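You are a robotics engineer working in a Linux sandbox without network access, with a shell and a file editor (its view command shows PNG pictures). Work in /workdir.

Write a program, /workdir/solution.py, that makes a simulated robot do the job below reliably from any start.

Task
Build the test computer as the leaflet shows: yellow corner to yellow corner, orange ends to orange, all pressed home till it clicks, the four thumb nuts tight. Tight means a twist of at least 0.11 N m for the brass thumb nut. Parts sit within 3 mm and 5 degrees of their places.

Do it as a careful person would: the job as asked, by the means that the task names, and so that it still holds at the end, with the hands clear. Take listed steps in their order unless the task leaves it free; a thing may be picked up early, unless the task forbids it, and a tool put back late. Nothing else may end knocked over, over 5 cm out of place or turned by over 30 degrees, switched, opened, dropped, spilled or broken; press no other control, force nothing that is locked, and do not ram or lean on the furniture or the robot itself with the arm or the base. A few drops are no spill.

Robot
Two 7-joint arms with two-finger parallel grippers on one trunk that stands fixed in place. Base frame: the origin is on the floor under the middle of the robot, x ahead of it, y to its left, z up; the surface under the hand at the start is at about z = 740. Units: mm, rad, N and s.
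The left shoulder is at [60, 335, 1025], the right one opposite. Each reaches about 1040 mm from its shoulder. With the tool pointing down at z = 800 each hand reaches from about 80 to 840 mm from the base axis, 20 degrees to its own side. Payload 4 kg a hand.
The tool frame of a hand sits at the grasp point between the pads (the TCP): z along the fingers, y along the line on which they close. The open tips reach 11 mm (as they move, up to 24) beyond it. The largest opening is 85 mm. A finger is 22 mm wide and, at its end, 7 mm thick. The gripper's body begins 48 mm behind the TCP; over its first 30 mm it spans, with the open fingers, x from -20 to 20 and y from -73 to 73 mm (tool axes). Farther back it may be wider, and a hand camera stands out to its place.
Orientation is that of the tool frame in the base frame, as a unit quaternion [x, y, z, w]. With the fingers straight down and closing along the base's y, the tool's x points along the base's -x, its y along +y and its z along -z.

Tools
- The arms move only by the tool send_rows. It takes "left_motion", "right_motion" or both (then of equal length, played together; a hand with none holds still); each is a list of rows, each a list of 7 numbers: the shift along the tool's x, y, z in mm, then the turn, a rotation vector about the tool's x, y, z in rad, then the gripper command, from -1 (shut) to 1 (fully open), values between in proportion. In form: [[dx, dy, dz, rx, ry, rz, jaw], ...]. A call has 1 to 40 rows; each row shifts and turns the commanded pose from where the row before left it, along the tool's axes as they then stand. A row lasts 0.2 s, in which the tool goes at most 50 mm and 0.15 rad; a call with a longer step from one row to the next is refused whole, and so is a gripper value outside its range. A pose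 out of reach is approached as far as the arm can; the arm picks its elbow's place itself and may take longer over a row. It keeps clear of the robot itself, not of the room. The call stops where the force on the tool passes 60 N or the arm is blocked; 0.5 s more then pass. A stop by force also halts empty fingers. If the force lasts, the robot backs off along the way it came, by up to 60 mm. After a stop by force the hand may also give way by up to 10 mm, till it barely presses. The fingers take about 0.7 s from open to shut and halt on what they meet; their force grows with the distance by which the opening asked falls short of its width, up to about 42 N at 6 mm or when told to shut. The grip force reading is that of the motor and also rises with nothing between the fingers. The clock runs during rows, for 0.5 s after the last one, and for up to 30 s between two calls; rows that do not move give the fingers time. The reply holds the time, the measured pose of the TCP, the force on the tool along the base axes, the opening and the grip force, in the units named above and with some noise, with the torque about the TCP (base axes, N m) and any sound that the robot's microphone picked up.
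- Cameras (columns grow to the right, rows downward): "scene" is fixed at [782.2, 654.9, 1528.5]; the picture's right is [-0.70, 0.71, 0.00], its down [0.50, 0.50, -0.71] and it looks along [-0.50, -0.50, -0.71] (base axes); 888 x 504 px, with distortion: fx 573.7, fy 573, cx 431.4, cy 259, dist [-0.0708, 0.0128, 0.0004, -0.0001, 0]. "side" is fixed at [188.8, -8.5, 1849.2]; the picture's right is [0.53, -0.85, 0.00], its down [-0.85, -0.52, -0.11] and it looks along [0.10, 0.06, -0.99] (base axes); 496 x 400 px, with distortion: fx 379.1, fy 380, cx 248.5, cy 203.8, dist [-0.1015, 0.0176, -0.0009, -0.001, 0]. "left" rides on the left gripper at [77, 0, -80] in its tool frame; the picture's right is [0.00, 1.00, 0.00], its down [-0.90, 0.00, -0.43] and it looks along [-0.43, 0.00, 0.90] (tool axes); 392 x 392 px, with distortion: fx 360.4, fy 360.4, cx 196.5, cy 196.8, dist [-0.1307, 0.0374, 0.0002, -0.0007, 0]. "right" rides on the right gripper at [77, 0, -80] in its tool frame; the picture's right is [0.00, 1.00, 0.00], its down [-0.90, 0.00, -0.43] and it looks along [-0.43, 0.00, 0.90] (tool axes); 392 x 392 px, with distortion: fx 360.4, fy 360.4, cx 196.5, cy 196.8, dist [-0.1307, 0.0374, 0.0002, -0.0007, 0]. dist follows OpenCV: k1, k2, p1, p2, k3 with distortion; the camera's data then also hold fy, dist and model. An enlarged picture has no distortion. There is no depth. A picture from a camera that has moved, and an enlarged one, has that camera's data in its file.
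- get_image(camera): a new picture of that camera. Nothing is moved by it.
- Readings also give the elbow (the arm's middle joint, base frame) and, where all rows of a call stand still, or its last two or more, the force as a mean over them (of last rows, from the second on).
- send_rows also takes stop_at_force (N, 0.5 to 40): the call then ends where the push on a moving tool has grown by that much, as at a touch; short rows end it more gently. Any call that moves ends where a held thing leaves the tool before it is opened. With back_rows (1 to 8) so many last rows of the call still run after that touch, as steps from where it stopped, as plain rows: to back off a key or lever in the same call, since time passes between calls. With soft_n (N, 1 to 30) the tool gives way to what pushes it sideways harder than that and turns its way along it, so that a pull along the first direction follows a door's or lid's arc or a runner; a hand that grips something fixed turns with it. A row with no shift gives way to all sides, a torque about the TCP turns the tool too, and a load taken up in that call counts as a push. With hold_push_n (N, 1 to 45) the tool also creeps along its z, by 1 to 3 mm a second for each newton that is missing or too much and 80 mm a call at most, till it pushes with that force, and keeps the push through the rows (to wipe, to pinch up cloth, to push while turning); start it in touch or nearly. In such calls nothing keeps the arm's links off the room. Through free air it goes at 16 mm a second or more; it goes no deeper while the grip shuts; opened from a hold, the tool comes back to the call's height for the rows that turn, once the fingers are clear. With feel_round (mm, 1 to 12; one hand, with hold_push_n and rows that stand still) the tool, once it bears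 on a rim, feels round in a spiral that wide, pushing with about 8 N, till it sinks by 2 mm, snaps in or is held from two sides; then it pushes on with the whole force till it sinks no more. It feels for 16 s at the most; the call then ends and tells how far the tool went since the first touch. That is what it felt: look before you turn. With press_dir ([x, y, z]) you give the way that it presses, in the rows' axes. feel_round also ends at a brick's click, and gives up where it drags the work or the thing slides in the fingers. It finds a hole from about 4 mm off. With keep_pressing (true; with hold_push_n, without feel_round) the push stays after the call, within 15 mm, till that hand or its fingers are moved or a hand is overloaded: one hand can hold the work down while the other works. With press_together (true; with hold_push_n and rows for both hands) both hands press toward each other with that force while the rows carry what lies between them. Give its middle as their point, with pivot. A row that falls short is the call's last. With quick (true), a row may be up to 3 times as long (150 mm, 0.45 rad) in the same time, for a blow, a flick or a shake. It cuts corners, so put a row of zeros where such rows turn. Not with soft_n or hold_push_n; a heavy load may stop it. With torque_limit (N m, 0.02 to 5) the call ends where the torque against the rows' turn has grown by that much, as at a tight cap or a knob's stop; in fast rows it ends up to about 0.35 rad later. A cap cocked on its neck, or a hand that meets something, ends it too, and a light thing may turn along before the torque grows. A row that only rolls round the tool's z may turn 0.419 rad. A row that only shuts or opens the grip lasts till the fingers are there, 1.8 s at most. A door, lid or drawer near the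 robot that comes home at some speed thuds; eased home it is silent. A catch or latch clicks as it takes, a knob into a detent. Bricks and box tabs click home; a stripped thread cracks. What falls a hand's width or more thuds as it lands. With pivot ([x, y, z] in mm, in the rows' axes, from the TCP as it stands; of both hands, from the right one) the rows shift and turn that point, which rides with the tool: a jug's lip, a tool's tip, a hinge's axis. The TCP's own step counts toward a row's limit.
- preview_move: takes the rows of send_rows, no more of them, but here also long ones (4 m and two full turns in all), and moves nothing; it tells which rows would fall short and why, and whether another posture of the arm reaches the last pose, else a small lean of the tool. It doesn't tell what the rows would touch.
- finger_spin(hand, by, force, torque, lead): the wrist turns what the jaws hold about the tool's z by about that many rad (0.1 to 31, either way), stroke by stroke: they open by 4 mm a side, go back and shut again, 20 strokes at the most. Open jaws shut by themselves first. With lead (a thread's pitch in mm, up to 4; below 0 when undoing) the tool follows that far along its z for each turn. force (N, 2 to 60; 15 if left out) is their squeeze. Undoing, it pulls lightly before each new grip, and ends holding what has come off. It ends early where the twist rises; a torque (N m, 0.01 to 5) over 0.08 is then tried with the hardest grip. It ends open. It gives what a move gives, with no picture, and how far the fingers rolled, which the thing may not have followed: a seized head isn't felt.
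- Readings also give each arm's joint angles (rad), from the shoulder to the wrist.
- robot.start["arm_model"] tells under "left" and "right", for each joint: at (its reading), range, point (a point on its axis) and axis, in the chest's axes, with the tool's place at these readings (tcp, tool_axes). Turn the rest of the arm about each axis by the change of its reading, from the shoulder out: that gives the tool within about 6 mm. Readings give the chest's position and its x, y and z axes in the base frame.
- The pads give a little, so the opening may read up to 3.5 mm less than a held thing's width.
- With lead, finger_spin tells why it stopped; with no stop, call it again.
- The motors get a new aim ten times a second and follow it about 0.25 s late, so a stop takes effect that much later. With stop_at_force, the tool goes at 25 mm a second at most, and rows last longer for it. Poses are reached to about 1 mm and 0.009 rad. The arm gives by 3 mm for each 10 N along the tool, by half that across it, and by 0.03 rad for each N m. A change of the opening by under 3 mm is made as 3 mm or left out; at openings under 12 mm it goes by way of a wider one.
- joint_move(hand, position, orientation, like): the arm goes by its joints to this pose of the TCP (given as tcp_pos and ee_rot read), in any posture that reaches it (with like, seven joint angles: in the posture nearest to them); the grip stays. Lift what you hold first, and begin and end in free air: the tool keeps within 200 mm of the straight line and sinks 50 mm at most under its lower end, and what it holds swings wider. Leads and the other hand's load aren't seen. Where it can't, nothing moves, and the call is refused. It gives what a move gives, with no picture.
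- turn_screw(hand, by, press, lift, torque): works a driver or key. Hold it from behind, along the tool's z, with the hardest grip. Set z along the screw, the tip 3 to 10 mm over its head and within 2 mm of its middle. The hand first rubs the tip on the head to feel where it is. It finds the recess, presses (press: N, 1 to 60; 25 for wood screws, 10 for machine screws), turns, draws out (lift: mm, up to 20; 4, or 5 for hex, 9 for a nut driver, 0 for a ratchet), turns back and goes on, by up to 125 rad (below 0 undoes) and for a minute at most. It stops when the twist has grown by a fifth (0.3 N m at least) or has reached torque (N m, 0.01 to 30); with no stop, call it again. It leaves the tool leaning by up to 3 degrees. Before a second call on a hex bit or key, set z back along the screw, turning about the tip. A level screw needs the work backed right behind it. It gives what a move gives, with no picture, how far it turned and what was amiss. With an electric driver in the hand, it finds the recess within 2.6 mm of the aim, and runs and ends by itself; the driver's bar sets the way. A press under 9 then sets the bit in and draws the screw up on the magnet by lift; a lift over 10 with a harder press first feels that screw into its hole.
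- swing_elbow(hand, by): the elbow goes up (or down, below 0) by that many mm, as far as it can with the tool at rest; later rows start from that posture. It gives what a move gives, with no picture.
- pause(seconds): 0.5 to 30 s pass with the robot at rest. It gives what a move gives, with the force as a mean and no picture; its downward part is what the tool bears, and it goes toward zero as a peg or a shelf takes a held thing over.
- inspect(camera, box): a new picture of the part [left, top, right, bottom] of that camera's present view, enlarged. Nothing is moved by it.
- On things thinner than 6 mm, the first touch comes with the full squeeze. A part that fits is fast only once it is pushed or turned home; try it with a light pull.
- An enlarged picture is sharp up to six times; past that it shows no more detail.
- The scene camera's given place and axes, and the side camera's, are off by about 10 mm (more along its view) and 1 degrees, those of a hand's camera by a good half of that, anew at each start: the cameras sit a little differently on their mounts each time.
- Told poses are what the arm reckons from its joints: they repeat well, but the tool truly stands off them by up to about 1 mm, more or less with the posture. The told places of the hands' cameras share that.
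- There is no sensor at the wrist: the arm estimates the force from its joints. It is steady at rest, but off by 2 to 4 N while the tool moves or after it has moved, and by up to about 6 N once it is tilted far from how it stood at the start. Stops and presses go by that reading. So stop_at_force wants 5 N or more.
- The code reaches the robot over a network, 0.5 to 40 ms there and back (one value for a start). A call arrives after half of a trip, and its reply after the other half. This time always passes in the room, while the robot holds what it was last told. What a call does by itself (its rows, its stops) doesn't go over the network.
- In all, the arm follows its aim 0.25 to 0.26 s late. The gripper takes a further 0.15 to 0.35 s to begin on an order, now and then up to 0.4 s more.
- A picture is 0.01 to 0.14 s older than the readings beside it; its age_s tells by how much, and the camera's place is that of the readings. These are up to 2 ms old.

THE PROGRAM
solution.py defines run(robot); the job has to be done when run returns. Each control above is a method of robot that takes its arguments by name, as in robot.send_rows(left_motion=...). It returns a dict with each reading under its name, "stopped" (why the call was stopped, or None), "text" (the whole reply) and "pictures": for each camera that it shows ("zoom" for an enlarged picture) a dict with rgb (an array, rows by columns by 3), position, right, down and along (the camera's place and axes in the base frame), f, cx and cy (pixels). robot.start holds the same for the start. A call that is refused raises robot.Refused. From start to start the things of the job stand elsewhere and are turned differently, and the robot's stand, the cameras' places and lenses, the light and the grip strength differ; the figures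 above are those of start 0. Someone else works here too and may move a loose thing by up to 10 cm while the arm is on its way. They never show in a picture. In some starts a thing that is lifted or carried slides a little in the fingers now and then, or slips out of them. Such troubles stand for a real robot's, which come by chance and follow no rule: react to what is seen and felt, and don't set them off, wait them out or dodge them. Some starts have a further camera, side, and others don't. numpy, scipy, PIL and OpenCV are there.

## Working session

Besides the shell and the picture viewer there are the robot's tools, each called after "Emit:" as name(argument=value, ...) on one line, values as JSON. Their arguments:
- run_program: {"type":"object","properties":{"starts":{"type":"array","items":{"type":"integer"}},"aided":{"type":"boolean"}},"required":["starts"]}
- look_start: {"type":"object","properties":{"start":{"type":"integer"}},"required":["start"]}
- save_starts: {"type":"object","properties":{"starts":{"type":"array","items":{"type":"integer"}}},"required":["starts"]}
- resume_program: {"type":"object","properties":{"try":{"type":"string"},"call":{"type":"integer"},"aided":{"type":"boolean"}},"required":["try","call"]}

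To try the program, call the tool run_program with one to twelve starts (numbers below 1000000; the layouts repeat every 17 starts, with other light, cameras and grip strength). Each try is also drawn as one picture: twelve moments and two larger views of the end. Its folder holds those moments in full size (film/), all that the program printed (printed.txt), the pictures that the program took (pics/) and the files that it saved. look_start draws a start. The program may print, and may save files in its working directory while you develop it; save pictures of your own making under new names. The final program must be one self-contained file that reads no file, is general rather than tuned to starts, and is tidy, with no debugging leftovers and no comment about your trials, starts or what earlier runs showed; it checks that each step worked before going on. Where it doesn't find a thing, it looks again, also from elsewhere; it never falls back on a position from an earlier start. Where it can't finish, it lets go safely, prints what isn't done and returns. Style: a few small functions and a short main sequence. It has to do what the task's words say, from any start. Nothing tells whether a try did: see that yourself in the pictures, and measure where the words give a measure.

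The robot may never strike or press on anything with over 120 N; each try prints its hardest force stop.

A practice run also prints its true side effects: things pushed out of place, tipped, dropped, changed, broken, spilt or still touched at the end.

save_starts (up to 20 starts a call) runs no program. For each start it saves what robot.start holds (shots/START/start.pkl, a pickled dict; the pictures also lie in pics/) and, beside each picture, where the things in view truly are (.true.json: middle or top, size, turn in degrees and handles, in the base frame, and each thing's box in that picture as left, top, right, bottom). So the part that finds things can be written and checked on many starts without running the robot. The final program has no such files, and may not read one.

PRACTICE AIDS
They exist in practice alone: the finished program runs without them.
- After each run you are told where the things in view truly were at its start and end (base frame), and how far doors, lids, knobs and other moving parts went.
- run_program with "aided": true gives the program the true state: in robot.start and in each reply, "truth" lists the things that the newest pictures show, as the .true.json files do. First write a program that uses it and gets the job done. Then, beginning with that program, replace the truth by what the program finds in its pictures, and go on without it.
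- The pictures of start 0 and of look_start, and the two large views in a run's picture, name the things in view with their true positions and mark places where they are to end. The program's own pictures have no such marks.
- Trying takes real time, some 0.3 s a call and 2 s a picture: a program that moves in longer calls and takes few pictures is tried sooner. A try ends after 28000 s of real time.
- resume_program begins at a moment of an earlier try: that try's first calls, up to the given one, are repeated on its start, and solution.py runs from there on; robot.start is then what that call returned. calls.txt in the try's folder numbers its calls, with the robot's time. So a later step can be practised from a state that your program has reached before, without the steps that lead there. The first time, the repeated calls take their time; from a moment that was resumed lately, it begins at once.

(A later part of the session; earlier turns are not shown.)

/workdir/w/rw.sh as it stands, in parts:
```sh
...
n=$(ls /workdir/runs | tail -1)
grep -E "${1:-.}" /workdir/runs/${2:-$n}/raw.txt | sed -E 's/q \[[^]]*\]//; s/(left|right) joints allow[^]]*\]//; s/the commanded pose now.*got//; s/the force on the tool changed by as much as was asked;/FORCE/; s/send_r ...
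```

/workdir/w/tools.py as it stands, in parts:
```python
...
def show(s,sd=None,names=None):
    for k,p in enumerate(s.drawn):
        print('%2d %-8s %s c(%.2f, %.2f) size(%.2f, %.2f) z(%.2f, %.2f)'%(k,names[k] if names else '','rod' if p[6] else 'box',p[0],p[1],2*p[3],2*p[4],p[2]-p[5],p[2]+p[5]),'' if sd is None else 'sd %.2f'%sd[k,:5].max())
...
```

```bash
cd /workdir; show(){ awk -v k="$2" '/CHECKPOINT/{on=($0 ~ "before " k " ")} on' runs/028_start$1/log.txt | cut -c1-${3:-170}; }; echo 102; show 102 11; echo 104; show 104 5;  show 104 6; echo 106; show 106 5; show 106 7
```

```text
102
[854 1478 c113] CHECKPOINT before 11 memory module call 854 MB 259
[863 1496 c114]   watch
[863 1496 c114]   plan memory module [  46.4 -354.1  -27.1] tilt 0 ready slant 0 left cost 4.0 w 6 open 20/20 slant at goal 0
[868 1506 c114]   refit grasp MEMORY moved [-1.1  0.6  0. ] [-0.1  0.3  0. ] score 0.67
[872 1513 c114]   grasped memory module width 6.2 of 6.0
[877 1520 c114]   refit check_hold MEMORY moved [-0.2 -0.1 -0. ] [-0.2  0.8 -0.1] score 0.81
[878 1520 c114]   refit aim BOARD moved [0.5 0.9 0. ] [ 0.  0. -0.] score 0.66
[886 1528 c114]     insert False feel:[ 0.6 -0.2 11.3] 19:[ 0.6 -0.3 10.9] F17 5:[ 0.6 -0.2 10.9] F5
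[893 1536 c114]     insert False feel:[-0.7  0.  11.2] 19:[-0.6  0.  10.9] F21 5:[-0.6  0.1 11. ] F3
[900 1543 c114]     insert False feel:[ 0.5  0.5 11.2] 19:[ 0.3  0.5 10.8] F19 5:[ 0.2  0.6 10.8] F4
[904 1548 c114]     heard snap
[906 1550 c114]     insert True feel:[ 1.1 -0.6  6. ] 19:[ 1.1 -0.6  6. ] F18 5:[ 1.1 -0.3  5.9] F2
[906 1550 c114]   release memory module [-5.4 63.4  7.1] tilt 0 F [ 1.1 -0.8  1.8] w 5.9
[909 1554 c114]   placed, clicks 1
104
[482 905 c61] CHECKPOINT before 5 socket frame call 482 MB 259
[490 916 c62]   watch
[490 916 c63]   plan socket frame [ -61.5 -289.   -17.2] tilt 0 ready slant 0 right cost 7.6 w 57 open 71/71 slant at goal 0
[494 923 c63]   refit grasp FRAME moved [ 0.2 -0.1 -0. ] [ 0.2 -0.2  0. ] score 0.69
[499 931 c63]   grasped socket frame width 57.2 of 56.8
[504 938 c63]   refit check_hold FRAME moved [-0.2  0.1  0. ] [-0.1 -0.2  0.8] score 0.69
[505 938 c63]   refit aim BOARD moved [ 0.6 -0.2  0.1] [ 0. -0. -0.] score 0.72
[514 948 c63]     insert False feel:[-0.3  0.2  1.5] 19:[0.3 1.  0.6] F18 30:[-0.   1.5 -2.4] F24 5:[ 0.2  1.1 -1.7] F4
[522 958 c63]     insert False feel:[-0.5  0.5  0.2] 19:[-0.9  0.8 -2.3] F18 30:[-0.9  0.8 -2.4] F30 5:[-0.8  0.7 -1.9] F6
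[530 967 c63]     insert False feel:[ 0.1 -0.3  2.5] 19:[0.6 0.5 1.7] F18 30:[ 0.3  2.5 -2.5] F28 5:[ 0.3  2.4 -2.3] F5
[538 977 c63]     insert False feel:[ 1.4  0.4 -1. ] 19:[ 1.1  0.8 -2.4] F18 30:[ 1.1  0.8 -2.5] F30 5:[ 1.2  0.8 -2.3] F5
[546 987 c63]     insert False feel:[-0.  -0.2 -2.2] 19:[-0.1 -0.1 -2.6] F18 30:[-0.1  0.  -2.6] F30 5:[ 0.1 -0.1 -2.3] F5
[554 997 c63]     insert False feel:[0.5 1.2 0.3] 19:[-0.9  2.5 -2.4] F15 30:[-0.9  2.5 -2.5] F30 5:[-0.9  2.3 -2.2] F5
[562 1006 c63]     insert False feel:[0.2 0.7 1.1] 19:[ 1.4  2.3 -2.4] F15 30:[ 1.4  2.4 -2.5] F31 5:[ 1.4  2.3 -2.4] F4
[570 1016 c63]     insert False feel:[ 1.2  0.5 -1.2] 19:[ 1.3 -0.1 -2.4] F18 30:[ 1.3 -0.1 -2.4] F30 5:[ 1.3 -0.1 -2.2] F5
[578 1026 c63]     insert False feel:[-1.1 -0.6 -1.8] 19:[-1.1 -0.5 -2.2] F18 30:[-1.1 -0.5 -2.2] F30 5:[-0.9 -0.5 -1.9] F6
[582 1029 c63]   refit check_hold FRAME moved [0.8 0.  0. ] [ 0.  -0.5 -0.7] score 0.13
[589 1039 c64]   side check 3 views 0.61 [-0.4 -0.  -5. ] [ 1.5 -3.  -0.5]
[593 1044 c64]   refit check_hold FRAME moved [-0.7  0.  -0. ] [-0.1 -0.4 -0.1] score 0.71
[594 1044 c64]   refit aim BOARD moved [ 0.6 -0.3  0.1] [ 0.  0. -0.] score 0.72
[594 1044 c64]   TROUBLE place the socket frame has slid too far in the fingers
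[594 1044 c64]   put_away socket frame
[595 1046 c64]     feel put_away 7 True short by [  0.5   0.6 279.3] F [ 0.3 -1.1  3.5]
[595 1046 c64]   release socket frame [-21.2  -5.1   3.3] tilt 0 F [ 0.3 -1.1  3.5] w 56.7
[601 1054 c64]   watch
[611 1067 c67]   recognise socket frame None 0 [-21.  -5.] 3 views 0.85 L 1 [-21.6  -4.4   2.6] tilt 0 mid [376.3  12.7 785. ]
[617 1080 c67]     heard snap
[617 1080 c67]     feel press 30 False short by [ 0.8 -0.5 11.7] F [-1.1  4.1 23. ]
[618 1081 c67]     STOPPED send_rows stopped in row 4 (left hand): the held thing left the tool; the commanded pose is now the measured one
[619 1082 c67] CHECKPOINT before 6 chipset heat sink call 619 MB 259
[629 1099 c67]   watch
[629 1099 c68]   plan chipset heat sink [ -58.7 -396.6  -25.8] tilt 16 ready slant 16 right cost 5.7 w 36 open 50/50 slant at goal 0
[632 1104 c68]   refit grasp HEAT_SINK moved [ 0.1 -0.7  0. ] [ 0.1 -1.   2. ] score 0.79
[637 1111 c68]   grasped chipset heat sink width 35.9 of 36.0
[642 1119 c68]   refit check_hold HEAT_SINK moved [ 0.3  0.1 -0. ] [-0.   0.5  0.6] score 0.79
[643 1119 c68]   refit aim BOARD moved [ 0.4 -0.   0.1] [ 0. -0. -0.] score 0.73
[650 1128 c68]     heard snap
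[651 1129 c68]     insert True feel:[0.2 0.1 1.6] 19:[0.1 0.3 1.4] F18 30:[ 0.1  0.1 -0.3] F28* 5:[ 0.1  0.1 -0.3] F4
[651 1129 c68]   release chipset heat sink [47.9 15.1 -0.3] tilt 0 F [-2.4 -1.   3.8] w 35.9
[654 1132 c68]   placed, clicks 1
106
[453 872 c59] CHECKPOINT before 5 socket frame call 453 MB 245
[461 882 c59]   watch
[461 882 c61]   plan socket frame [ -61.8 -288.9  -17.2] tilt 0 ready slant 0 right cost 7.4 w 57 open 71/71 slant at goal 0
[464 887 c61]   refit grasp FRAME moved [-0.8 -0.   0. ] [0.3 0.3 0.1] score 0.66
[469 895 c61]   grasped socket frame width 57.2 of 56.8
[474 902 c61]   refit check_hold FRAME moved [-0.5  0.  -0. ] [-0.1 -0.3  0.6] score 0.66
[475 902 c61]   refit aim BOARD moved [0.1 0.1 0.1] [ 0.   0.  -0.1] score 0.7
[484 912 c61]     insert False feel:[-0.2 -0.2  1. ] 19:[-0.1  0.3 -0.9] F18 30:[ 0.1  0.7 -2.6] F29 5:[-0.4  0.6 -1.5] F5
[491 921 c61]     insert False feel:[-1.  -0.  -1.4] 19:[-1.1  0.2 -2.2] F18 30:[-1.1  0.2 -2.3] F31 5:[-0.8  0.1 -1.7] F5
[499 931 c61]     insert False feel:[ 0.1  1.5 -1.4] 19:[ 0.3  1.7 -2.5] F18 30:[ 0.3  1.6 -2.5] F30 5:[ 0.4  1.6 -1.6] F5
[507 941 c61]     insert False feel:[ 1.5  0.3 -0.8] 19:[ 1.   0.2 -2.5] F18 30:[ 1.1  0.2 -2.5] F31 5:[ 1.5  0.1 -1.7] F5
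[515 951 c61]     insert False feel:[ 0.5 -1.1 -1.4] 19:[ 0.1 -0.9 -2.4] F20 30:[ 0.2 -0.8 -2.4] F29 5:[ 0.1 -0.7 -1.5] F6
[523 960 c61]     insert False feel:[-0.3  1.   0.9] 19:[-1.   1.5 -2.6] F17 30:[-1.   1.5 -2.7] F31 5:[-0.9  1.7 -1.7] F4
[531 970 c61]     insert False feel:[0.4 0.3 1.7] 19:[ 1.3  1.6 -2.4] F15 30:[ 1.3  1.6 -2.5] F30 5:[ 1.1  1.5 -1.6] F4
[537 978 c61]     insert False feel:[ 1.3 -1.  -1.5] 19:[ 1.  -0.8 -2.4] F19 30:[ 1.  -0.8 -2.5] F30 5:[ 1.1 -0.8 -2. ] F5
[545 988 c61]     insert False feel:[-0.8 -1.1 -1.4] 19:[-1.  -1.  -2.3] F19 30:[-1.  -1.  -2.4] F31 5:[-0.6 -0.9 -1.8] F6
[549 991 c61]   refit check_hold FRAME moved [-2.6 -0.1 -0. ] [ 0.5 -2.9  0.1] score 0.37
[554 997 c62]   narrow route left False take_post visit
[554 997 c62]   TROUBLE travel no free way for the left arm
[554 997 c62]   TROUBLE travel the other arm is in the way
[554 997 c62]   survey check_hold got 1 of 2
[554 997 c62]   side check 2 views 0.64 [ 0.3 -0.1 -4.5] [ 0.6 -3.1  0.1]
[558 1002 c62]   refit check_hold FRAME moved [ 0.   0.1 -0. ] [ 0.   0.2 -0.1] score 0.68
[559 1002 c62]   refit aim BOARD moved [0.2 0.1 0.1] [ 0.1  0.  -0.1] score 0.71
[567 1012 c62]     insert True feel:[0.6 0.3 1.7] 19:[0.7 0.5 1.4] F20 30:[0.8 0.6 1.3] F30 5:[0.8 0.4 1.6] F4
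[567 1012 c62]   release socket frame [-21.2  -5.1   2.3] tilt 0 F [-1.1  2.7  3.5] w 56.8
[570 1016 c62]   placed, clicks 0
[576 1026 c62]     heard snap
[576 1026 c62]     feel press 30 True short by [ 0.1  0.5 15.1] F [-0.9  0.1  4.5]
[610 1070 c64] CHECKPOINT before 7 wireless module call 610 MB 245
[616 1078 c64]   watch
[616 1078 c69]   plan wireless module [-158.8 -209.7  -23.5] tilt 90 ready slant 20 right cost 11.0 w 33 open 42/45 slant at goal 34 left cost 12.2 w 8 open 22/22 slant a
[619 1088 c69]   refit grasp WIRELESS moved [-0.8 -0.3  0. ] [-0.3  0.2  0.2] score 0.59
[624 1095 c69]   grasped wireless module width 33.2 of 33.4
[629 1103 c69]   refit check_hold WIRELESS moved [-0.7  0.1 -0. ] [-0.  0.  0.] score 0.59
[637 1111 c70]   side check 3 views 0.57 [ 0.6  0.  -2. ] [-0.4  0.5  0. ]
[640 1116 c70]   refit grasp WIRELESS moved [-0.4 -0.2 -0. ] [-0.2  0.5  0.1] score 0.55
[645 1124 c70]   grasped wireless module width 8.7 of 8.3
[645 1124 c70]   release wireless module [17.3 23.7 96.1] tilt 66 F [-0.3  0.6  1.9] w 33.2
[653 1137 c70]   refit check_hold WIRELESS moved [ 0.4 -0.1  0. ] [-0.1 -1.   0.2] score 0.44
[654 1137 c70]   refit aim BOARD moved [-0.4 -0.1  0. ] [-0.  -0.  -0.1] score 0.55
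[660 1144 c70]     insert True feel:[ 0.1 -0.5  6. ] 19:[0.5 2.  0.2] F13 30:[ 0.6  1.8 -1.1] F28 5:[ 0.6  1.4 -0.7] F5
[660 1144 c70]   release wireless module [ 40.2 -61.3  -0.1] tilt 0 F [-0.2  2.7  4.6] w 8.7
[663 1148 c70]   placed, clicks 0
[670 1163 c70]     feel press 30 True short by [ 0.9 -0.7 20.6] F [0.  0.6 3.5]
[673 1170 c70]     heard snap
[673 1170 c70]     feel press 40 True short by [ 2.2 -3.9 20.3] F [-2.   0.   5.3]
```

```bash
cd /workdir; cat > w/show.sh <<'E'
#!/bin/bash
# show.sh run part-index [width]
awk -v k="$2" '/CHECKPOINT/{on=($0 ~ "before " k " ")} on' /workdir/runs/$1/log.txt | grep -vE "CHECKPOINT|  watch$|heard snap" | sed -E 's/^\[([0-9]+) [^]]*\] +/\1 /; s/ +/ /g; s/\[ /[/g' | cut -c1-${3:-170}
E
chmod +x w/show.sh; echo 112; w/show.sh 028_start112 15; echo 118; w/show.sh 028_start118 15;  w/show.sh 028_start118 9; echo 108; w/show.sh 028_start108 16; echo 114; w/show.sh 028_start114 9
```

```text
112
886 plan video card [149.3 -273.8 -26.9] tilt 1 ready slant 1 right cost 3.1 w 17 open 31/31 slant at goal 0
890 refit grasp CARD moved [-1.3 0.2 0. ] [-1. 0.5 -0.1] score 0.67
895 grasped video card width 17.6 of 17.1
900 refit check_hold CARD moved [0.1 -0.1 -0. ] [0.1 0.2 0.3] score 0.5
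901 refit aim BOARD moved [-0.5 0.5 0. ] [-0. -0. -0.] score 0.58
910 insert False feel:[0.3 0.1 7.7] 19:[1.2 -1.2 5.7] F14 30:[1.3 -1.2 5.4] F29 5:[1.2 -1.1 5.5] F4
918 insert False feel:[-0.1 -0. 6.3] 19:[0.2 -0.9 5.2] F17 30:[0.2 -0.8 5.1] F29 5:[0.1 -0.8 5.2] F3
926 insert False feel:[0.6 0.2 7.1] 19:[0.8 0.2 5.7] F16 30:[1.1 0.2 5.4] F27 5:[1. 0.2 5.4] F4
934 insert False feel:[-1.1 0.9 10. ] 19:[1.5 1.7 6.5] F12 30:[1.9 2.7 3.2] F23 5:[1.8 2.7 3.2] F4
942 insert False feel:[0.3 0.4 4. ] 19:[1.1 -0. 3.1] F17 30:[1.2 -0. 3. ] F28 5:[1.1 -0. 3.1] F4
950 insert False feel:[0.3 -0.5 3.8] 19:[1. -0.2 3.4] F18 30:[1.2 -0.1 3.2] F28 5:[1.1 -0.1 3.2] F3
958 insert False feel:[2. -0. 4.1] 19:[2.4 -0.1 4. ] F4 30:[3. -0.5 3.5] F16 5:[2.4 -0.2 3.8] F-9
966 insert False feel:[1.4 1.1 4.7] 19:[2. 1.1 4.6] F4 30:[2.7 0.7 4. ] F15 5:[2.2 0.8 4. ] F-8
974 insert False feel:[1.4 -0.7 12.3] 19:[0.8 -0.8 7.9] F1 30:[1.3 -1.3 5.4] F14 5:[0.8 -1.1 5.6] F-12
978 refit check_hold CARD moved [0.4 -0. -0. ] [-0. 0.7 0.4] score 0.38
983 TROUBLE travel the other arm is in the way
983 survey check_hold got 1 of 2
983 side check 2 views 0.56 [0.3 -0. -2.2] [-0.1 4.7 -0.1]
987 refit check_hold CARD moved [0.7 -0. -0. ] [0.5 0.6 0.1] score 0.51
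988 refit aim BOARD moved [1. -1.7 -0. ] [-0. 0. -0.] score 0.54
996 insert False feel:[0.8 -0.3 7.4] 19:[1.1 -1.1 6.6] F15 30:[1.1 -1.8 5.3] F28 5:[1. -1.7 5.3] F3
1004 insert False feel:[-0.5 -0.9 6.5] 19:[-0.1 -1.5 5.4] F17 30:[-0. -1.5 5.3] F28 5:[-0. -1.5 5.3] F3
1012 insert False feel:[0.8 0.2 6. ] 19:[1.2 0.3 5.3] F18 30:[1.3 0.2 5.1] F28 5:[1.3 0.3 5.2] F2
1019 insert False feel:[0.1 -0.3 9. ] 19:[0.5 0.5 8.5] F17 5:[0.3 0.5 8.6] F3
1026 insert False feel:[1.2 -0.6 8.3] 19:[1.3 -0.5 8.2] F17 5:[1.3 -0.6 8.2] F3
1032 insert True feel:[-0.3 0.3 7. ] 19:[-0.2 0.6 6.2] F16 30:[-0.3 0.6 -0.6] F23* 5:[-0.3 0.6 -0.6] F3
1032 release video card [74.3 -15.8 2. ] tilt 1 F [1.4 -0.2 2.7] w 18.1
1035 placed, clicks 1
118
1101 plan video card [149.1 -274.4 -27.4] tilt 1 ready slant 1 right cost 3.0 w 17 open 31/31 slant at goal 0
1104 refit grasp CARD moved [-0.6 -0.6 -0. ] [0.3 -0.2 0.2] score 0.63
1109 grasped video card width 17.5 of 17.1
1114 refit check_hold CARD moved [0.4 0.1 -0. ] [0.6 -0.7 -0.3] score 0.64
1115 refit aim BOARD moved [0.3 0.4 0. ] [-0. -0. -0.] score 0.59
1123 insert False feel:[-0.1 0.1 11.9] 19:[0.1 -0. 11.9] F16 5:[-0.2 0.1 11.9] F3
1130 insert False feel:[-0.6 0.2 11.9] 19:[-0.2 0.2 11.6] F18 5:[-0.4 0.3 11.6] F3
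1137 insert False feel:[0.5 1.3 11.9] 19:[1.1 0.8 11.5] F17 5:[0.8 1.1 11.6] F4
1144 insert False feel:[1.7 -0.3 11.8] 19:[2.3 -0.8 11.6] F16 5:[1.9 -0.6 11.7] F5
1151 insert False feel:[0.8 -1.4 11.7] 19:[1.4 -1.5 11.6] F17 5:[1. -1.3 11.7] F2
1158 insert False feel:[-0.5 1.3 11.9] 19:[-0.2 1.1 11.8] F18 5:[-0.4 1.2 11.9] F2
1165 insert False feel:[1.6 1. 12.2] 19:[2.2 0.6 11.7] F16 5:[1.9 0.8 11.8] F4
1172 insert False feel:[1.7 -1.5 12. ] 19:[2.6 -1.5 11.7] F18 5:[2.3 -1.4 11.8] F3
1179 insert False feel:[-0.4 -1.4 11.7] 19:[-0. -1.5 11.6] F17 5:[-0.3 -1.3 11.6] F3
1183 refit check_hold CARD moved [0.1 0. 0. ] [-0.1 -1.4 -0.3] score 0.62
1188 survey check_hold got 1 of 2
1188 side check 2 views 0.59 [-0.1 -0.1 2. ] [-0.4 -1.2 -0.3]
1192 refit check_hold CARD moved [0.1 0. 0. ] [0.2 0.6 0.2] score 0.67
1193 refit aim BOARD moved [0.4 0.3 0. ] [-0. -0. 0.] score 0.57
1201 insert True feel:[-0.1 0.1 11.2] 19:[0.6 -0.6 9.8] F16 30:[0.8 0.8 5.6] F23* 5:[0.7 0.8 5.6] F2
1201 release video card [73.6 -13. 7.5] tilt 0 F [5.8 3.8 2.5] w 17.5
1204 placed, clicks 1
778 plan beeper module [-141.6 -396.2 -21.8] tilt 90 DETOUR slant 11 right cost 7.6 w 12 open 21/26 slant at goal 0
781 refit grasp BEEPER moved [0. 0.3 -0. ] [0.2 -0.2 -0.7] score 0.58
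786 grasped beeper module width 12.0 of 11.8
792 feel set_down 7 False short by [0.6 0.1 0.3] F [2.1 -0.7 3.7]
792 release beeper module [-47.7 268.3 -22.6] tilt 90 F [2.1 -0.7 3.7] w 12.0
806 recognise beeper module None 0 [-40. 261.] 3 views 0.62 L 1 [-49.1 267.7 -21.8] tilt 89 mid [358.2 176.5 756.3]
806 plan beeper module [-49.1 267.7 -21.8] tilt 89 ready slant 39 left cost 16.6 w 12 open 26/26 slant at goal 50
811 refit grasp BEEPER moved [0.1 0.7 0.9] [-0.3 -0.1 0. ] score 0.66
816 grasped beeper module width 12.0 of 11.8
821 refit check_hold BEEPER moved [-1.4 0.1 -0. ] [0.4 -0.4 -3.4] score 0.26
829 side check 3 views 0.37 [-1.9 0. -0.8] [3.7 0. -4.4]
830 refit aim BOARD moved [-0.7 0.3 0. ] [-0.1 -0. 0. ] score 0.63
839 insert False feel:[0.2 -0.1 5.9] 19:[0.2 -0.1 5.5] F19 5:[0.1 -0.4 5.7] F4
847 insert False feel:[-0.9 -0. 6.2] 19:[-0.8 0.2 5.3] F18 30:[-0.6 0.1 4.9] F30 5:[-0.8 -0.3 5.2] F6
854 insert False feel:[0.7 0.1 5.8] 19:[0.8 0.3 5.3] F19 5:[0.6 -0. 5.5] F4
861 insert False feel:[-0. 0.4 5.6] 19:[0.2 0.5 5.3] F19 5:[0.1 0.3 5.6] F4
868 insert False feel:[0.1 -0. 5.5] 19:[-0.1 -0.5 4.9] F17 5:[-0.2 -0.6 5. ] F5
875 insert False feel:[-1.2 -0.1 5.3] 19:[-1.1 -0.1 4.9] F19 5:[-1.2 -0.4 5.1] F4
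882 insert False feel:[-0. 0.5 5.5] 19:[-0. 0.7 5.1] F19 5:[0.1 0.3 5.3] F6
889 insert False feel:[0.1 0.1 5.4] 19:[0.1 -0.1 5. ] F19 5:[0.1 -0.3 5.2] F4
896 insert False feel:[-0.2 -0.5 5.7] 19:[-0.1 -0.5 5.5] F18 5:[-0.1 -0.8 5.8] F5
901 refit check_hold BEEPER moved [0.2 0.1 0. ] [1.2 -1.2 -2.9] score 0.33
908 side check 3 views 0.5 [-0.2 -0.1 -1.2] [13.1 -6.1 -9.7]
912 refit check_hold BEEPER moved [0.2 0.2 0. ] [0.6 0.3 -1.2] score 0.52
913 refit aim BOARD moved [-0.5 0.2 0.1] [-0.1 0.1 -0. ] score 0.6
920 insert True feel:[-0.1 -0.3 5.4] 19:[0.2 -0.1 -0.3] F10* 5:[0.2 -0.2 -0.3] F5
920 release beeper module [82.8 66.4 0.1] tilt 0 F [2.1 0.5 4.6] w 12.0
923 placed, clicks 1
108
933 plan thumb nut [-73.5 331.6 -26.6] tilt 1 ready slant 9 left cost 5.6 w 16 open 30/30 slant at goal 10
938 refit grasp NUT moved [-0.1 0. -0. ] [-0. -0.3 0.1] score 0.68
943 grasped thumb nut width 16.1 of 16.0
948 refit check_hold NUT moved [-0.4 0.1 0. ] [0.2 -0.1 -0.2] score 0.68
949 refit aim STUD moved [-1. -1.7 0. ] [-0. -0. -0.] score 0.54
955 insert False feel:[-0.1 1. 2.3]
960 insert False feel:[0.8 -0.4 6.7]
965 insert False feel:[0.4 -0.1 6.7]
970 insert False feel:[0.7 0.5 2.3]
975 insert False feel:[-0.1 -0.2 6.8]
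979 insert False feel:[0.1 -0.5 6.6]
984 insert False feel:[-0.3 0.9 2.2]
988 insert True feel:[-0.1 -1.8 2.1]
988 release thumb nut [79.2 -117.9 85.8] tilt 0 F [-1.1 -1.7 1.8] w 16.1
991 placed, clicks 0
995 refit tighten NUT moved [-1. -1.6 0. ] [-0. -0. 0.] score 0.39
1013 spin the twist at the wrist rose to the torque asked for fingers rolled: 0.297 strokes: 2 stopped: the twist at the wrist rose to the torque asked for
1016 tight
1019 END MB 244
114
638 plan beeper module [-151.5 -435.9 -14.8] tilt 179 ready slant 1 right cost 6.0 w 5 open 19/17 slant at goal 74 left cost 11.0 w 12 open 26/26 slant at goal 30
641 refit grasp BEEPER moved [0.3 0.5 -0. ] [0.8 -0.1 0. ] score 0.55
646 grasped beeper module width 4.8 of 5.1
653 refit check_hold BEEPER moved [-0.4 -0. 0. ] [-0.1 -0.8 0.1] score 0.49
661 side check 3 views 0.53 [0.4 -0. -0.5] [-0.3 0.9 0.1]
666 refit grasp BEEPER moved [-0. 0.1 -0. ] [-0. 0. -0.] score 0.68
671 grasped beeper module width 12.0 of 11.8
671 release beeper module [29.6 321.2 213.6] tilt 107 F [2. -1.7 1.1] w 4.8
679 refit check_hold BEEPER moved [0.2 -0. 0. ] [0.2 0.3 1.7] score 0.43
680 refit aim BOARD moved [0. 0.7 -0. ] [-0. 0. -0.1] score 0.75
688 insert False feel:[-0.3 -0.4 6.2] 19:[0.3 -0.9 5.7] F15 5:[0.3 -1. 5.6] F7
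695 insert True feel:[0.2 -0.1 5.7] 19:[0.4 -0.8 3.2] F14 30:[3.2 -3.4 1.5] F24 5:[3. -3.5 1.6] F9
695 release beeper module [88.2 61.9 2.1] tilt 2 F [2.3 -3.6 8.7] w 12.0
698 placed, clicks 0
707 feel press 30 False short by [5.1 0.9 17.9] F [-0.4 -0.8 26.4]
711 feel press 40 False short by [3.2 0.9 22.2] F [-6.8 -0.7 45.2]
712 TROUBLE press the beeper module did not click
725 recognise beeper module None 0 [83. 66.] 3 views 0.59 L 1 [83.3 65.8 4.6] tilt 21 mid [630.2 -271.3 793.6]
725 plan beeper module [83.3 65.8 4.6] tilt 21 ready slant 21 right cost 4.2 w 12 open 26/26 slant at goal 0
728 refit grasp BEEPER moved [-0.3 0.3 -0. ] [0.5 0.2 1.5] score 0.57
733 grasped beeper module width 12.0 of 11.8
738 refit check_hold BEEPER moved [-0.1 -0.1 0. ] [-0.7 -0.3 0. ] score 0.32
739 refit aim BOARD moved [-0.5 0.1 0. ] [0. -0. -0.1] score 0.67
746 insert True feel:[0.2 0.3 5.7] 19:[0.3 0.5 -0.2] F11* 5:[0.2 0.5 -0.2] F5
746 release beeper module [82.7 65.9 0.2] tilt 0 F [0.2 -2.4 5.3] w 12.0
749 placed, clicks 1
```

```bash
cd /workdir; echo 102; w/show.sh 028_start102 6; w/show.sh 028_start102 13; echo 103; w/show.sh 028_start103 14; echo 106;  w/show.sh 028_start106 15; echo 118; w/show.sh 028_start118 4;  echo 103; w/show.sh 028_start103 4
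```

```text
102
607 plan chipset heat sink [-106.9 -415.5 -28.6] tilt 15 ready slant 11 right cost 6.9 w 26 open 40/40 slant at goal 10
610 refit grasp HEAT_SINK moved [-0.5 -2.7 0. ] [0.9 -0. 1.2] score 0.68
615 grasped chipset heat sink width 26.1 of 26.0
621 refit check_hold HEAT_SINK moved [0.3 -0. 0. ] [-0.1 -0.9 -0.1] score 0.55
622 refit aim BOARD moved [1.2 0.5 0. ] [0.1 -0. -0.2] score 0.66
630 insert False feel:[0.1 -0.1 4.3] 19:[-0.2 0.6 3.8] F17 5:[-0.1 0.5 4. ] F4
637 insert False feel:[-1.3 0.1 4.1] 19:[-1.4 0.2 3.6] F18 5:[-1.3 0.4 3.9] F5
643 insert True feel:[0.2 1.4 4. ] 19:[-0.4 1.8 2.4] F16* 5:[-0.4 1.8 2.5] F5
643 release chipset heat sink [47.8 15.2 2.3] tilt 0 F [-1.4 1.8 4.7] w 26.1
646 placed, clicks 1
952 plan tower cooler [56.3 -226.4 -25.1] tilt 0 ready slant 0 left cost 3.3 w 40 open 54/54 slant at goal 0
956 refit grasp COOLER moved [-0.6 0.4 0. ] [-0.1 0.1 0. ] score 0.63
961 grasped tower cooler width 40.2 of 40.2
966 refit check_hold COOLER moved [0.7 -0.1 0. ] [0.1 0.7 -0.2] score 0.36
967 refit aim BOARD moved [0.7 1. -0. ] [0. -0. -0.1] score 0.58
974 insert True feel:[-0.1 -0.4 5.8] 19:[-0.5 -0.7 4.1] F15* 5:[-0.5 -0.7 4.1] F1
974 release tower cooler [-20.8 -5.1 6.5] tilt 1 F [-6.3 -1. 1.3] w 40.2
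977 placed, clicks 1
103
1022 plan cooler fan [54.7 -295.5 -27.2] tilt 0 ready slant 0 right cost 6.5 w 80 open 85/85 slant at goal 0
1024 refit grasp FAN moved [0.3 0.1 -0. ] [-0.4 0.3 -0.1] score 0.57
1027 grasped cooler fan width 80.1 of 79.6
1030 heard thud
1030 STOPPED send_rows stopped in row 5 (right hand): the held thing left the tool; the commanded pose is now the measured one
1031 TROUBLE send the cooler fan has left the fingers
1037 changes 1019 1037 [(17, -30.0, 102.0), (16, 34.0, 61.0), (62, 48.0, 29.0), (18, 19.0, -23.0), (17, 46.0, 13.0), (26, 60.0, 19.0)]
1049 recognise cooler fan orange 945 [80. -273.] 3 views 0.62 L 1 [62. -242.6 -19.2] tilt 0 mid [460.4 -224.6 800.3]
1049 plan cooler fan [62. -242.6 -19.2] tilt 0 ready slant 0 right cost 7.7 w 80 open 85/85 slant at goal 0
1051 refit grasp FAN moved [-0.1 -0.1 -0. ] [-0.1 0.2 -0.1] score 0.59
1056 grasped cooler fan width 80.1 of 79.6
1061 refit check_hold FAN moved [1. 0. 0.] [-0. 1.1 0. ] score 0.31
1062 refit aim COOLER moved [-0.3 0. 0. ] [-0. 0. -0.] score 0.42
1071 insert True feel:[0.3 0.1 24. ] 19:[0.4 0.3 10.4] F0 30:[1. 0.6 6.8] F25* 5:[1. 0.6 6.8] F3
1071 release cooler fan [-21.2 29.6 40.6] tilt 0 F [1.6 3.7 3.4] w 80.1
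1074 placed, clicks 1
106
947 plan video card [242.1 -326.6 -33.6] tilt 85 ready slant 6 right cost 2.7 w 50 open 64/62 slant at goal 45 left cost 5.3 w 17 open 31/31 slant at goal 10
950 refit grasp CARD moved [-0.9 -1.7 0. ] [0.1 -0.5 0.2] score 0.6
958 TROUBLE grasp the fingers missed the video card
968 recognise video card None 0 [189. -346.] 3 views 0.51 L 1 [242.2 -326.2 -33.7] tilt 85 mid [596.5 -363.6 757.3]
968 plan video card [242.2 -326.2 -33.7] tilt 85 ready slant 17 right cost 3.5 w 50 open 64/62 slant at goal 46 left cost 4.9 w 17 open 31/31 slant at goal 0
973 refit grasp CARD moved [-0.9 -0.4 0. ] [0.1 -0.4 0.1] score 0.59
980 TROUBLE grasp the fingers missed the video card
991 recognise video card None 0 [189. -346.] 3 views 0.52 L 1 [241.4 -325.7 -34.6] tilt 82 mid [596. -363.5 757.6]
991 plan video card [241.4 -325.7 -34.6] tilt 82 ready slant 23 right cost 3.4 w 50 open 64/62 slant at goal 37 left cost 7.2 w 17 open 31/31 slant at goal 10
995 refit grasp CARD moved [-0.7 0. 0. ] [-1. -0.4 0.3] score 0.59
1003 TROUBLE grasp the fingers missed the video card
1014 recognise video card None 0 [188. -346.] 3 views 0.47 L 1 [241.2 -325.3 -34.1] tilt 84 mid [595.5 -362.8 756.9]
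1014 plan video card [241.2 -325.3 -34.1] tilt 84 ready slant 37 right cost 4.1 w 50 open 64/62 slant at goal 52 left cost 4.9 w 17 open 31/31 slant at goal 0
1018 refit grasp CARD moved [-0.6 -0.3 0. ] [-0.2 -0.5 -0.2] score 0.6
1026 TROUBLE grasp the fingers missed the video card
1036 recognise video card None 0 [188. -345.] 3 views 0.53 L 1 [241.1 -325.4 -33.9] tilt 85 mid [595.3 -362.7 757. ]
1036 plan video card [241.1 -325.4 -33.9] tilt 85 ready slant 6 right cost 4.1 w 50 open 64/62 slant at goal 67 left cost 4.9 w 17 open 31/31 slant at goal 0
1039 refit grasp CARD moved [-0.3 0.6 0. ] [0.1 -0.3 -0.1] score 0.59
1047 TROUBLE grasp the fingers missed the video card
1058 recognise video card None 0 [188. -345.] 3 views 0.5 L 1 [240. -325. -35.5] tilt 82 mid [595.1 -362.8 757.6]
1058 plan video card [240. -325. -35.5] tilt 82 ready slant 18 right cost 4.2 w 50 open 64/62 slant at goal 46 left cost 4.9 w 17 open 31/31 slant at goal 0
1061 refit grasp CARD moved [-0.8 -0.3 0. ] [-0.2 -0.6 0.4] score 0.57
1066 grasped video card width 52.8 of 50.1
1071 refit check_hold CARD moved [-0.6 -0.2 0. ] [0.6 0.4 -0.7] score 0.42
1075 survey check_hold got 1 of 2
1075 side check 2 views 0.61 [0.2 -0.3 -1.3] [0.3 0. -0.1]
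1078 refit grasp CARD moved [-0.2 -0.1 -0. ] [0. -0.3 0. ] score 0.64
1083 grasped video card width 17.7 of 17.1
1083 release video card [61.3 21. 181.2] tilt 47 F [1.2 1.4 -0.7] w 52.8
1092 refit check_hold CARD moved [0.6 -0. -0. ] [-0.3 1.3 0.3] score 0.55
1093 refit aim BOARD moved [0.1 0.1 0. ] [0. -0. -0.1] score 0.51
1101 insert True feel:[0.2 -0.3 7.7] 19:[0.5 0.4 6.9] F16 30:[0.3 -0.4 0.9] F20* 5:[0.1 -0.4 0.9] F5
1101 release video card [72.6 -15.6 2.9] tilt 0 F [1.3 0.7 4.6] w 17.7
1104 placed, clicks 1
118
499 plan processor [-57.8 -207.6 -13.6] tilt 0 ready slant 0 right cost 6.1 w 32 open 46/46 slant at goal 0
502 refit grasp PROCESSOR moved [-0. -0.4 0. ] [0.5 0. -0. ] score 0.65
510 TROUBLE grasp the fingers missed the processor
522 recognise processor None 0 [-58. -208.] 3 views 0.73 L 1 [-54.3 -207.6 -13.2] tilt 0 mid [343.7 -290.5 767.3]
522 plan processor [-54.3 -207.6 -13.2] tilt 0 ready slant 0 right cost 7.1 w 32 open 46/46 slant at goal 0
526 refit grasp PROCESSOR moved [-0.2 0.2 0. ] [-0. 0. 0.] score 0.64
534 TROUBLE grasp the fingers missed the processor
546 recognise processor None 0 [-54. -208.] 3 views 0.67 L 1 [-54.2 -208. -13.1] tilt 0 mid [343.8 -290.8 767.4]
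546 plan processor [-54.2 -208. -13.1] tilt 0 ready slant 0 right cost 8.4 w 32 open 46/46 slant at goal 0
550 refit grasp PROCESSOR moved [-0.6 0.4 0. ] [-0.1 -0. 0. ] score 0.64
555 grasped processor width 32.8 of 31.7
560 refit check_hold PROCESSOR moved [0.3 0.1 -0. ] [0.1 0.9 -0.1] score 0.61
561 refit aim BOARD moved [-0.2 0.1 0.1] [0. 0. 0.] score 0.69
566 insert True feel:[-0.1 0.1 0.3]
566 release processor [-21.9 -4.5 3.3] tilt 0 F [1.4 1.4 0.6] w 32.8
569 placed, clicks 0
575 confirm processor [0.7 0.2 0.1 0.1 1.6 0.3] 0.66
103
555 plan processor [-58.4 -207.1 -13.6] tilt 0 ready slant 0 right cost 6.2 w 32 open 46/46 slant at goal 0
558 refit grasp PROCESSOR moved [0.8 0.1 -0. ] [-0.1 0.5 -0. ] score 0.63
566 TROUBLE grasp the fingers missed the processor
579 recognise processor None 0 [-58. -207.] 3 views 0.72 L 1 [-58.3 -209.4 -13.6] tilt 0 mid [340.1 -191.8 767.7]
579 plan processor [-58.3 -209.4 -13.6] tilt 0 ready slant 0 right cost 7.5 w 32 open 46/46 slant at goal 0
582 refit grasp PROCESSOR moved [0.5 0.1 -0. ] [-0.4 0. 0. ] score 0.64
587 grasped processor width 32.8 of 31.7
593 refit check_hold PROCESSOR moved [0.1 -0. -0. ] [-0.1 0.3 -0.1] score 0.58
594 refit aim BOARD moved [0.4 0.3 0. ] [-0. -0. -0.1] score 0.67
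599 insert True feel:[-0.4 -0.3 0.3]
599 release processor [-22.2 -4.4 3.2] tilt 0 F [0.5 1. -0.7] w 32.8
602 placed, clicks 0
609 confirm processor [-0.4 -0. -0. 0.2 0.1 -0.2] 0.73
```

```bash
cd /workdir; cat w/sh.py; python3 w/sh.py '(1114|1183|1188|1192)_' 3 '028_start118'
```

```text
exec(open('/workdir/w/tools.py').read())
# sh.py regex cols [runglob]: montage of the drawn fits (env SC scale, PLAIN, GAIN)
ims=[];ks=[]
for d in (sorted(glob.glob('/workdir/runs/'+sys.argv[3])) if len(sys.argv)>3 else [rundir()]):
    V,D=meta(d);tag=d.split('start')[-1]
    if sys.argv[1][0]=='@':
        for c in eval(sys.argv[1][1:]):
            if c in V: ims.append(overlay(getview(d,V,c),[],1,float(os.environ.get('GAIN',1.2))));ks.append('%s %d'%(tag,c))
        continue
    for m in D:
        if 'label' in m and re.search(sys.argv[1],m['label']):
            for c in m['views']:
                ims.append(overlay(getview(d,V,c),[] if os.environ.get('PLAIN') else [(globals()[m['solid']],m['T'])],1,float(os.environ.get('GAIN',1.2))));ks.append('%s %s %.2f'%(tag,m['label'],m['score']))
mont(ims,int(sys.argv[2]),names=ks,scale=float(os.environ.get('SC',1)));print(len(ks))
5
```

View /workdir/w/a.png

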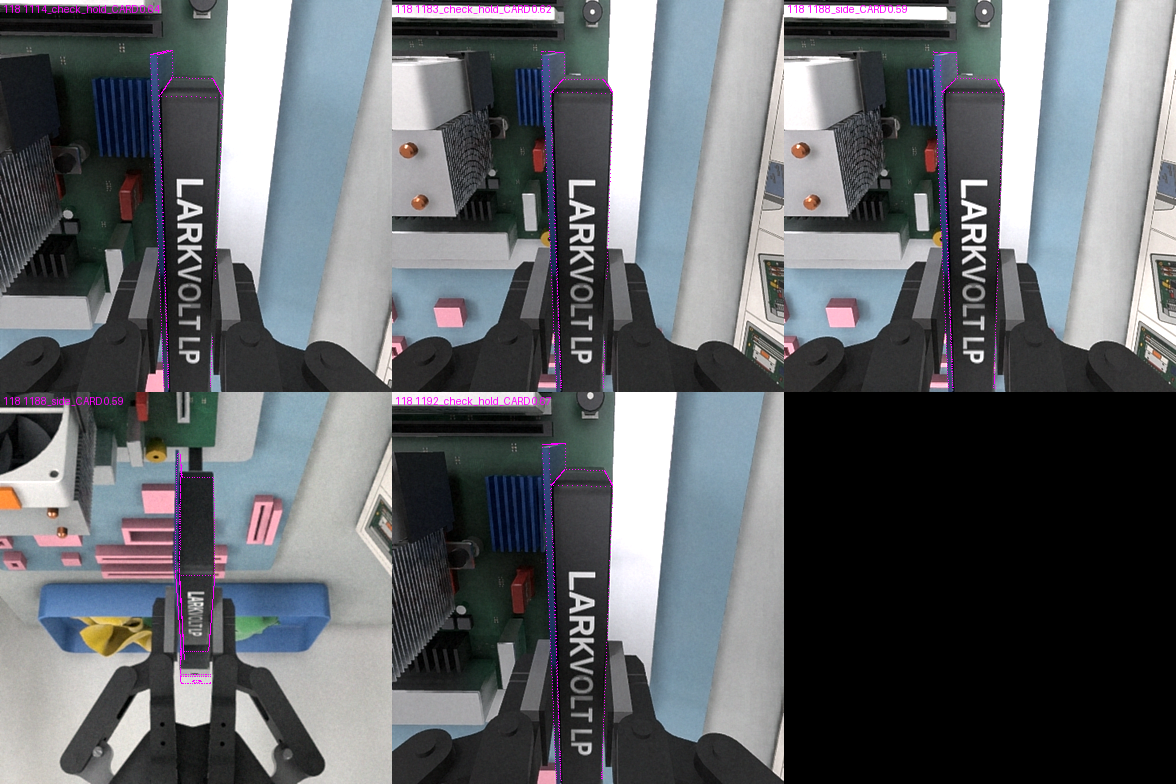

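```bash
cd /workdir; r(){ awk -F'[][ ]' -v a=$2 -v b=$3 '$2>=a && $2<=b' runs/028_start$1/raw.txt | sed -E 's/q \[[^]]*\]//; s/(left|right) joints allow[^]]*\]//; s/the commanded pose now.*got//; s/the force on the tool changed by as much as was asked;/FORCE/; s/send_rows //; s/M \[[^]]*\] //' | cut -c1-170; }; echo 118; r 118 503 509; r 118 529 533; r 118 553 555; echo 103; r 103 561 565; echo 106; r 106 953 957; r 106 976 979; r 106 1064 1068
```

```text
118
[503 963.2] r 3  [340.2, -291.4, 826.2] F [1.6, 1.6, 1.0] w 46.0 0.0  
[504 964.1] r 2  [340.8, -291.2, 825.8] F [0.9, 1.6, 1.0] w 46.0 0.2  
[505 965.0] r 2  [339.8, -291.8, 824.9] F [1.7, 1.7, 1.8] w 46.0 0.1  
[506 967.9] r 12 {'stop_at_force': 9} [340.1, -290.7, 791.1] F [2.3, 1.5, 1.8] w 46.0 0.1  
[507 969.4] r 1  [342.7, -291.0, 793.3] F [0.9, 0.5, 6.4] w 0.0 27.7  
[508 971.2] r 1  [342.8, -290.9, 793.5] F [0.8, -0.1, 0.2] w 46.0 0.1  
[509 972.1] r 2  [340.6, -291.0, 802.8] F [0.6, 3.0, -0.7] w 46.0 0.0  
[529 997.7] r 2  [344.0, -290.7, 825.2] F [0.8, 1.6, 1.0] w 46.0 0.0  
[530 1000.6] r 12 {'stop_at_force': 9} [343.3, -291.1, 791.0] F [2.8, 2.6, 1.1] w 46.0 0.1  
[531 1002.2] r 1  [344.4, -290.5, 793.4] F [1.3, 2.1, 6.9] w 0.0 27.9  
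[532 1003.9] r 1  [344.3, -290.5, 793.5] F [0.1, 1.5, -0.2] w 46.0 0.1  
[533 1004.8] r 2  [343.6, -290.7, 802.9] F [0.4, 0.6, 1.0] w 46.0 0.0  
[553 1031.9] r 2  [342.8, -290.0, 826.3] F [1.6, 0.5, 2.6] w 46.0 0.0  
[554 1035.0] r 13 {'stop_at_force': 9} [342.7, -290.3, 789.3] F [0.9, 1.5, 1.8] w 46.0 0.1  
[555 1037.0] r 1  [342.8, -290.3, 789.5] F [1.1, 1.1, 1.8] w 32.8 38.1  
103
[561 1056.2] r 2  [341.4, -190.1, 825.7] F [0.5, 0.0, -3.8] w 46.4 0.2  
[562 1059.2] r 12 {'stop_at_force': 9} [341.5, -189.9, 791.0] F [0.7, 0.7, 0.1] w 46.4 0.0  
[563 1060.7] r 1  [342.2, -189.9, 793.5] F [1.7, 0.6, 4.0] w 0.0 31.8  
[564 1062.4] r 1  [342.0, -190.0, 793.6] F [1.1, 1.2, -1.0] w 46.1 0.1  
[565 1063.3] r 2  [341.7, -189.9, 803.4] F [1.1, 1.6, -1.7] w 46.1 0.0  
106
[953 1571.1] r 2  [585.8, -392.6, 811.8] F [0.1, 1.3, 0.4] w 64.4 0.2  
[954 1574.3] r 13 {'stop_at_force': 9} [582.2, -392.9, 774.7] F [-0.4, 1.5, 2.0] w 64.4 0.0  
[955 1576.2] r 1  [582.6, -392.7, 775.2] F [-0.6, 2.5, 2.1] w 53.2 34.0  
[956 1577.3] r 1  [582.6, -392.7, 775.2] F [-0.2, 1.5, 2.1] w 64.4 0.0  
[957 1578.2] r 2  [583.7, -392.2, 786.7] F [0.2, 2.5, 0.3] w 64.4 0.0  
[976 1625.6] r 12 {'stop_at_force': 9} [580.0, -395.2, 776.2] F [-1.0, 1.6, 3.3] w 64.4 0.2  
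[977 1627.5] r 1  [580.5, -395.5, 776.6] F [-1.1, 1.7, 3.0] w 53.6 34.2  
[978 1628.5] r 1  [580.5, -395.5, 776.5] F [-1.2, 1.8, 2.8] w 64.8 0.0  
[979 1629.7] r 3  [579.8, -399.2, 787.7] F [0.0, 2.9, -0.2] w 64.8 0.0  
[1064 1814.2] r 2  [579.4, -405.9, 811.1] F [0.1, 3.1, 1.2] w 64.4 0.1  
[1065 1817.2] r 13 {'stop_at_force': 9} [579.7, -394.9, 775.8] F [-0.8, 1.3, 2.6] w 64.4 0.1  
[1066 1818.9] r 1  [579.7, -395.7, 776.4] F [0.2, 0.5, 1.6] w 52.8 34.6  
[1067 1820.4] r 5 {'stop_at_force': 25} [580.0, -395.6, 789.4] F [0.0, 2.6, -1.7] w 52.8 34.8  
[1068 1821.5] r 3  [579.4, -395.7, 824.9] F [-0.2, 1.4, -1.4] w 52.8 34.3  
```

```bash
cd /workdir; SC=0.8 python3 w/sh.py '^(11[01].|10[6-9].|9..)_check_hold_CARD' 5 '028_start1[01][2348]'; cp w/a.png w/b.png; SC=0.6 python3 w/sh.py 'check_hold_(COOLER|FAN)' 6 '028_start1[01][234]'; sed -n '/^CARD/,/^[A-Z]* = /p' w/src/b_models.py
```

```text
7
10
CARD = Solid([box((-1.6, 18.4), (-88.6, -87.6), (1.5, 77.2)), box((-1.6, 18.4), (-109.2, -87.6), (76.2, 77.2))], [rod(9.1, -101.6, 5.7, (77.2, 77.2))], 1.2,
             gold=[box(1.6, 80, (0, 8))], blue=[box(1.6, (-88.6, 60.5), (8, 66.5))], black=[box((0.8, 16.3), (-71.1, 51.1), (14.9, 65))])


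def kit_parts():
    """The parts in the leaflet's order, each with the pieces by which it may be held and the ways across them."""
    def nut(x, y, z):
        holds = [(rod(0, 0, 16, (5, 14)), a) for a in range(0, 180, 15)] + [(box(6.6, 6.6, (0, 14)), "z")]
        return Part("thumb nut", NUT, holds, (x, y, z), 9, turns=ROUND)

    def memory(y, home):
        holds = [(box(110, 6, (20, 35)), 90), *((block(x, 0, 30, 1.3, (0, 35)), "z") for x in (-45, 0, 45))]
        return Part("memory module", MEMORY, holds, (-5, y, 1.5), 6, (44.8, home, MAT), (0,), presses(35))

    def module(name, solid, seat, travel, home):
        plug, body = sorted(solid.pieces, key=lambda piece: piece[2])
        top = body[2] + body[5]
        upper = box(*2 * body[3:5], (top - 18, top))
        return Part(name, solid, [(upper, 0), (upper, 90, 1), (box(*2 * plug[3:5], (0, top)), "z", 1)], seat, travel, home, presses=presses(top))

    fins, rim = box(84, 40.2, (74, 107.9)), box(79.6, 25, (56, 79.6))
    return [
        Part("mainboard", BOARD, [(block(-20, -92.6, 30, 23.4, (19, 32.5)), 90)], (0, 0, 0), 10, (59.8, 267.9, -11.6), (0,)),
        *(nut(*stud, 0) for stud in STUDS[:3]),
        Part("processor", PROCESSOR, [(piece, a, cost) for piece, cost in zip(PROCESSOR.pieces, (4, 0)) for a in (0, 90)],
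             (-22, -5, 3), 3, (-58.2, -207.1, -13.6), (0,)),
        Part("socket frame", FRAME, [(FRAME.pieces[0], a) for a in (0, 90)], (-22, -5, 0.5), 5, (-62.2, -289.1, -17.2),
             (0, 90, 180, 270), presses(6.8, 39, 90)),
        Part("chipset heat sink", HEAT_SINK, [(box(26, 36, (4, 18)), a, cost) for a, cost in ((0, 0), (90, 0.5), ("z", 2))],
             (47, 15, 0), 4, (-62.2, -372.1, -22.6), presses=presses(18)),
        module("wireless module", WIRELESS, (40, -62, 0.3), 6, (-128.2, -207.1, -23.2)),
        module("security module", SECURITY, (47, -25, 0.5), 6, (-128.2, -262.1, -23.2)),
        Part("beeper module", BEEPER, [(BEEPER.pieces[0], a) for a in range(0, 180, 15)] + [(box(2.5, 10, (0, 23.5)), "z", 1)]
             + [(BEEPER.pieces[1], a, 2) for a in (0, 90)], (83, 66, 0.5), 6, (-128.2, -317.1, -23.2), presses=presses(23.5)),
        module("boot stick", BOOT_STICK, (-84, 20, 0.5), 9, (-128.2, -372.1, -23.2)),
        memory(63.5, -353.1), memory(82.5, -401.1),
        Part("tower cooler", COOLER, [(fins, 90), (fins, 0)], (-22, -5, 2.4), 6, (54.8, -227.1, -25.2), (0,), presses(108)),
        Part("cooler fan", FAN, [(rim, 0), (rim, 90)], (-22, 28.3, 33.8), 80, (54.8, -295.1, MAT), presses=presses(81.4)),
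        Part("video card", CARD, [(box((-0.8, 16.3), (-65, 35), (45, 65)), 0), *((block(0, y, 1.6, 24, (0, 66.5)), "z") for y in (-28, 28)),
                                  *((block(10, y, 12, 30, (14.9, 65)), "z") for y in (-55, 35))],
             (72, -14.5, 2), 9, (147.5, -274.2, MAT), (0,), presses(66.5)),
        nut(*POST, 79.3)]
```

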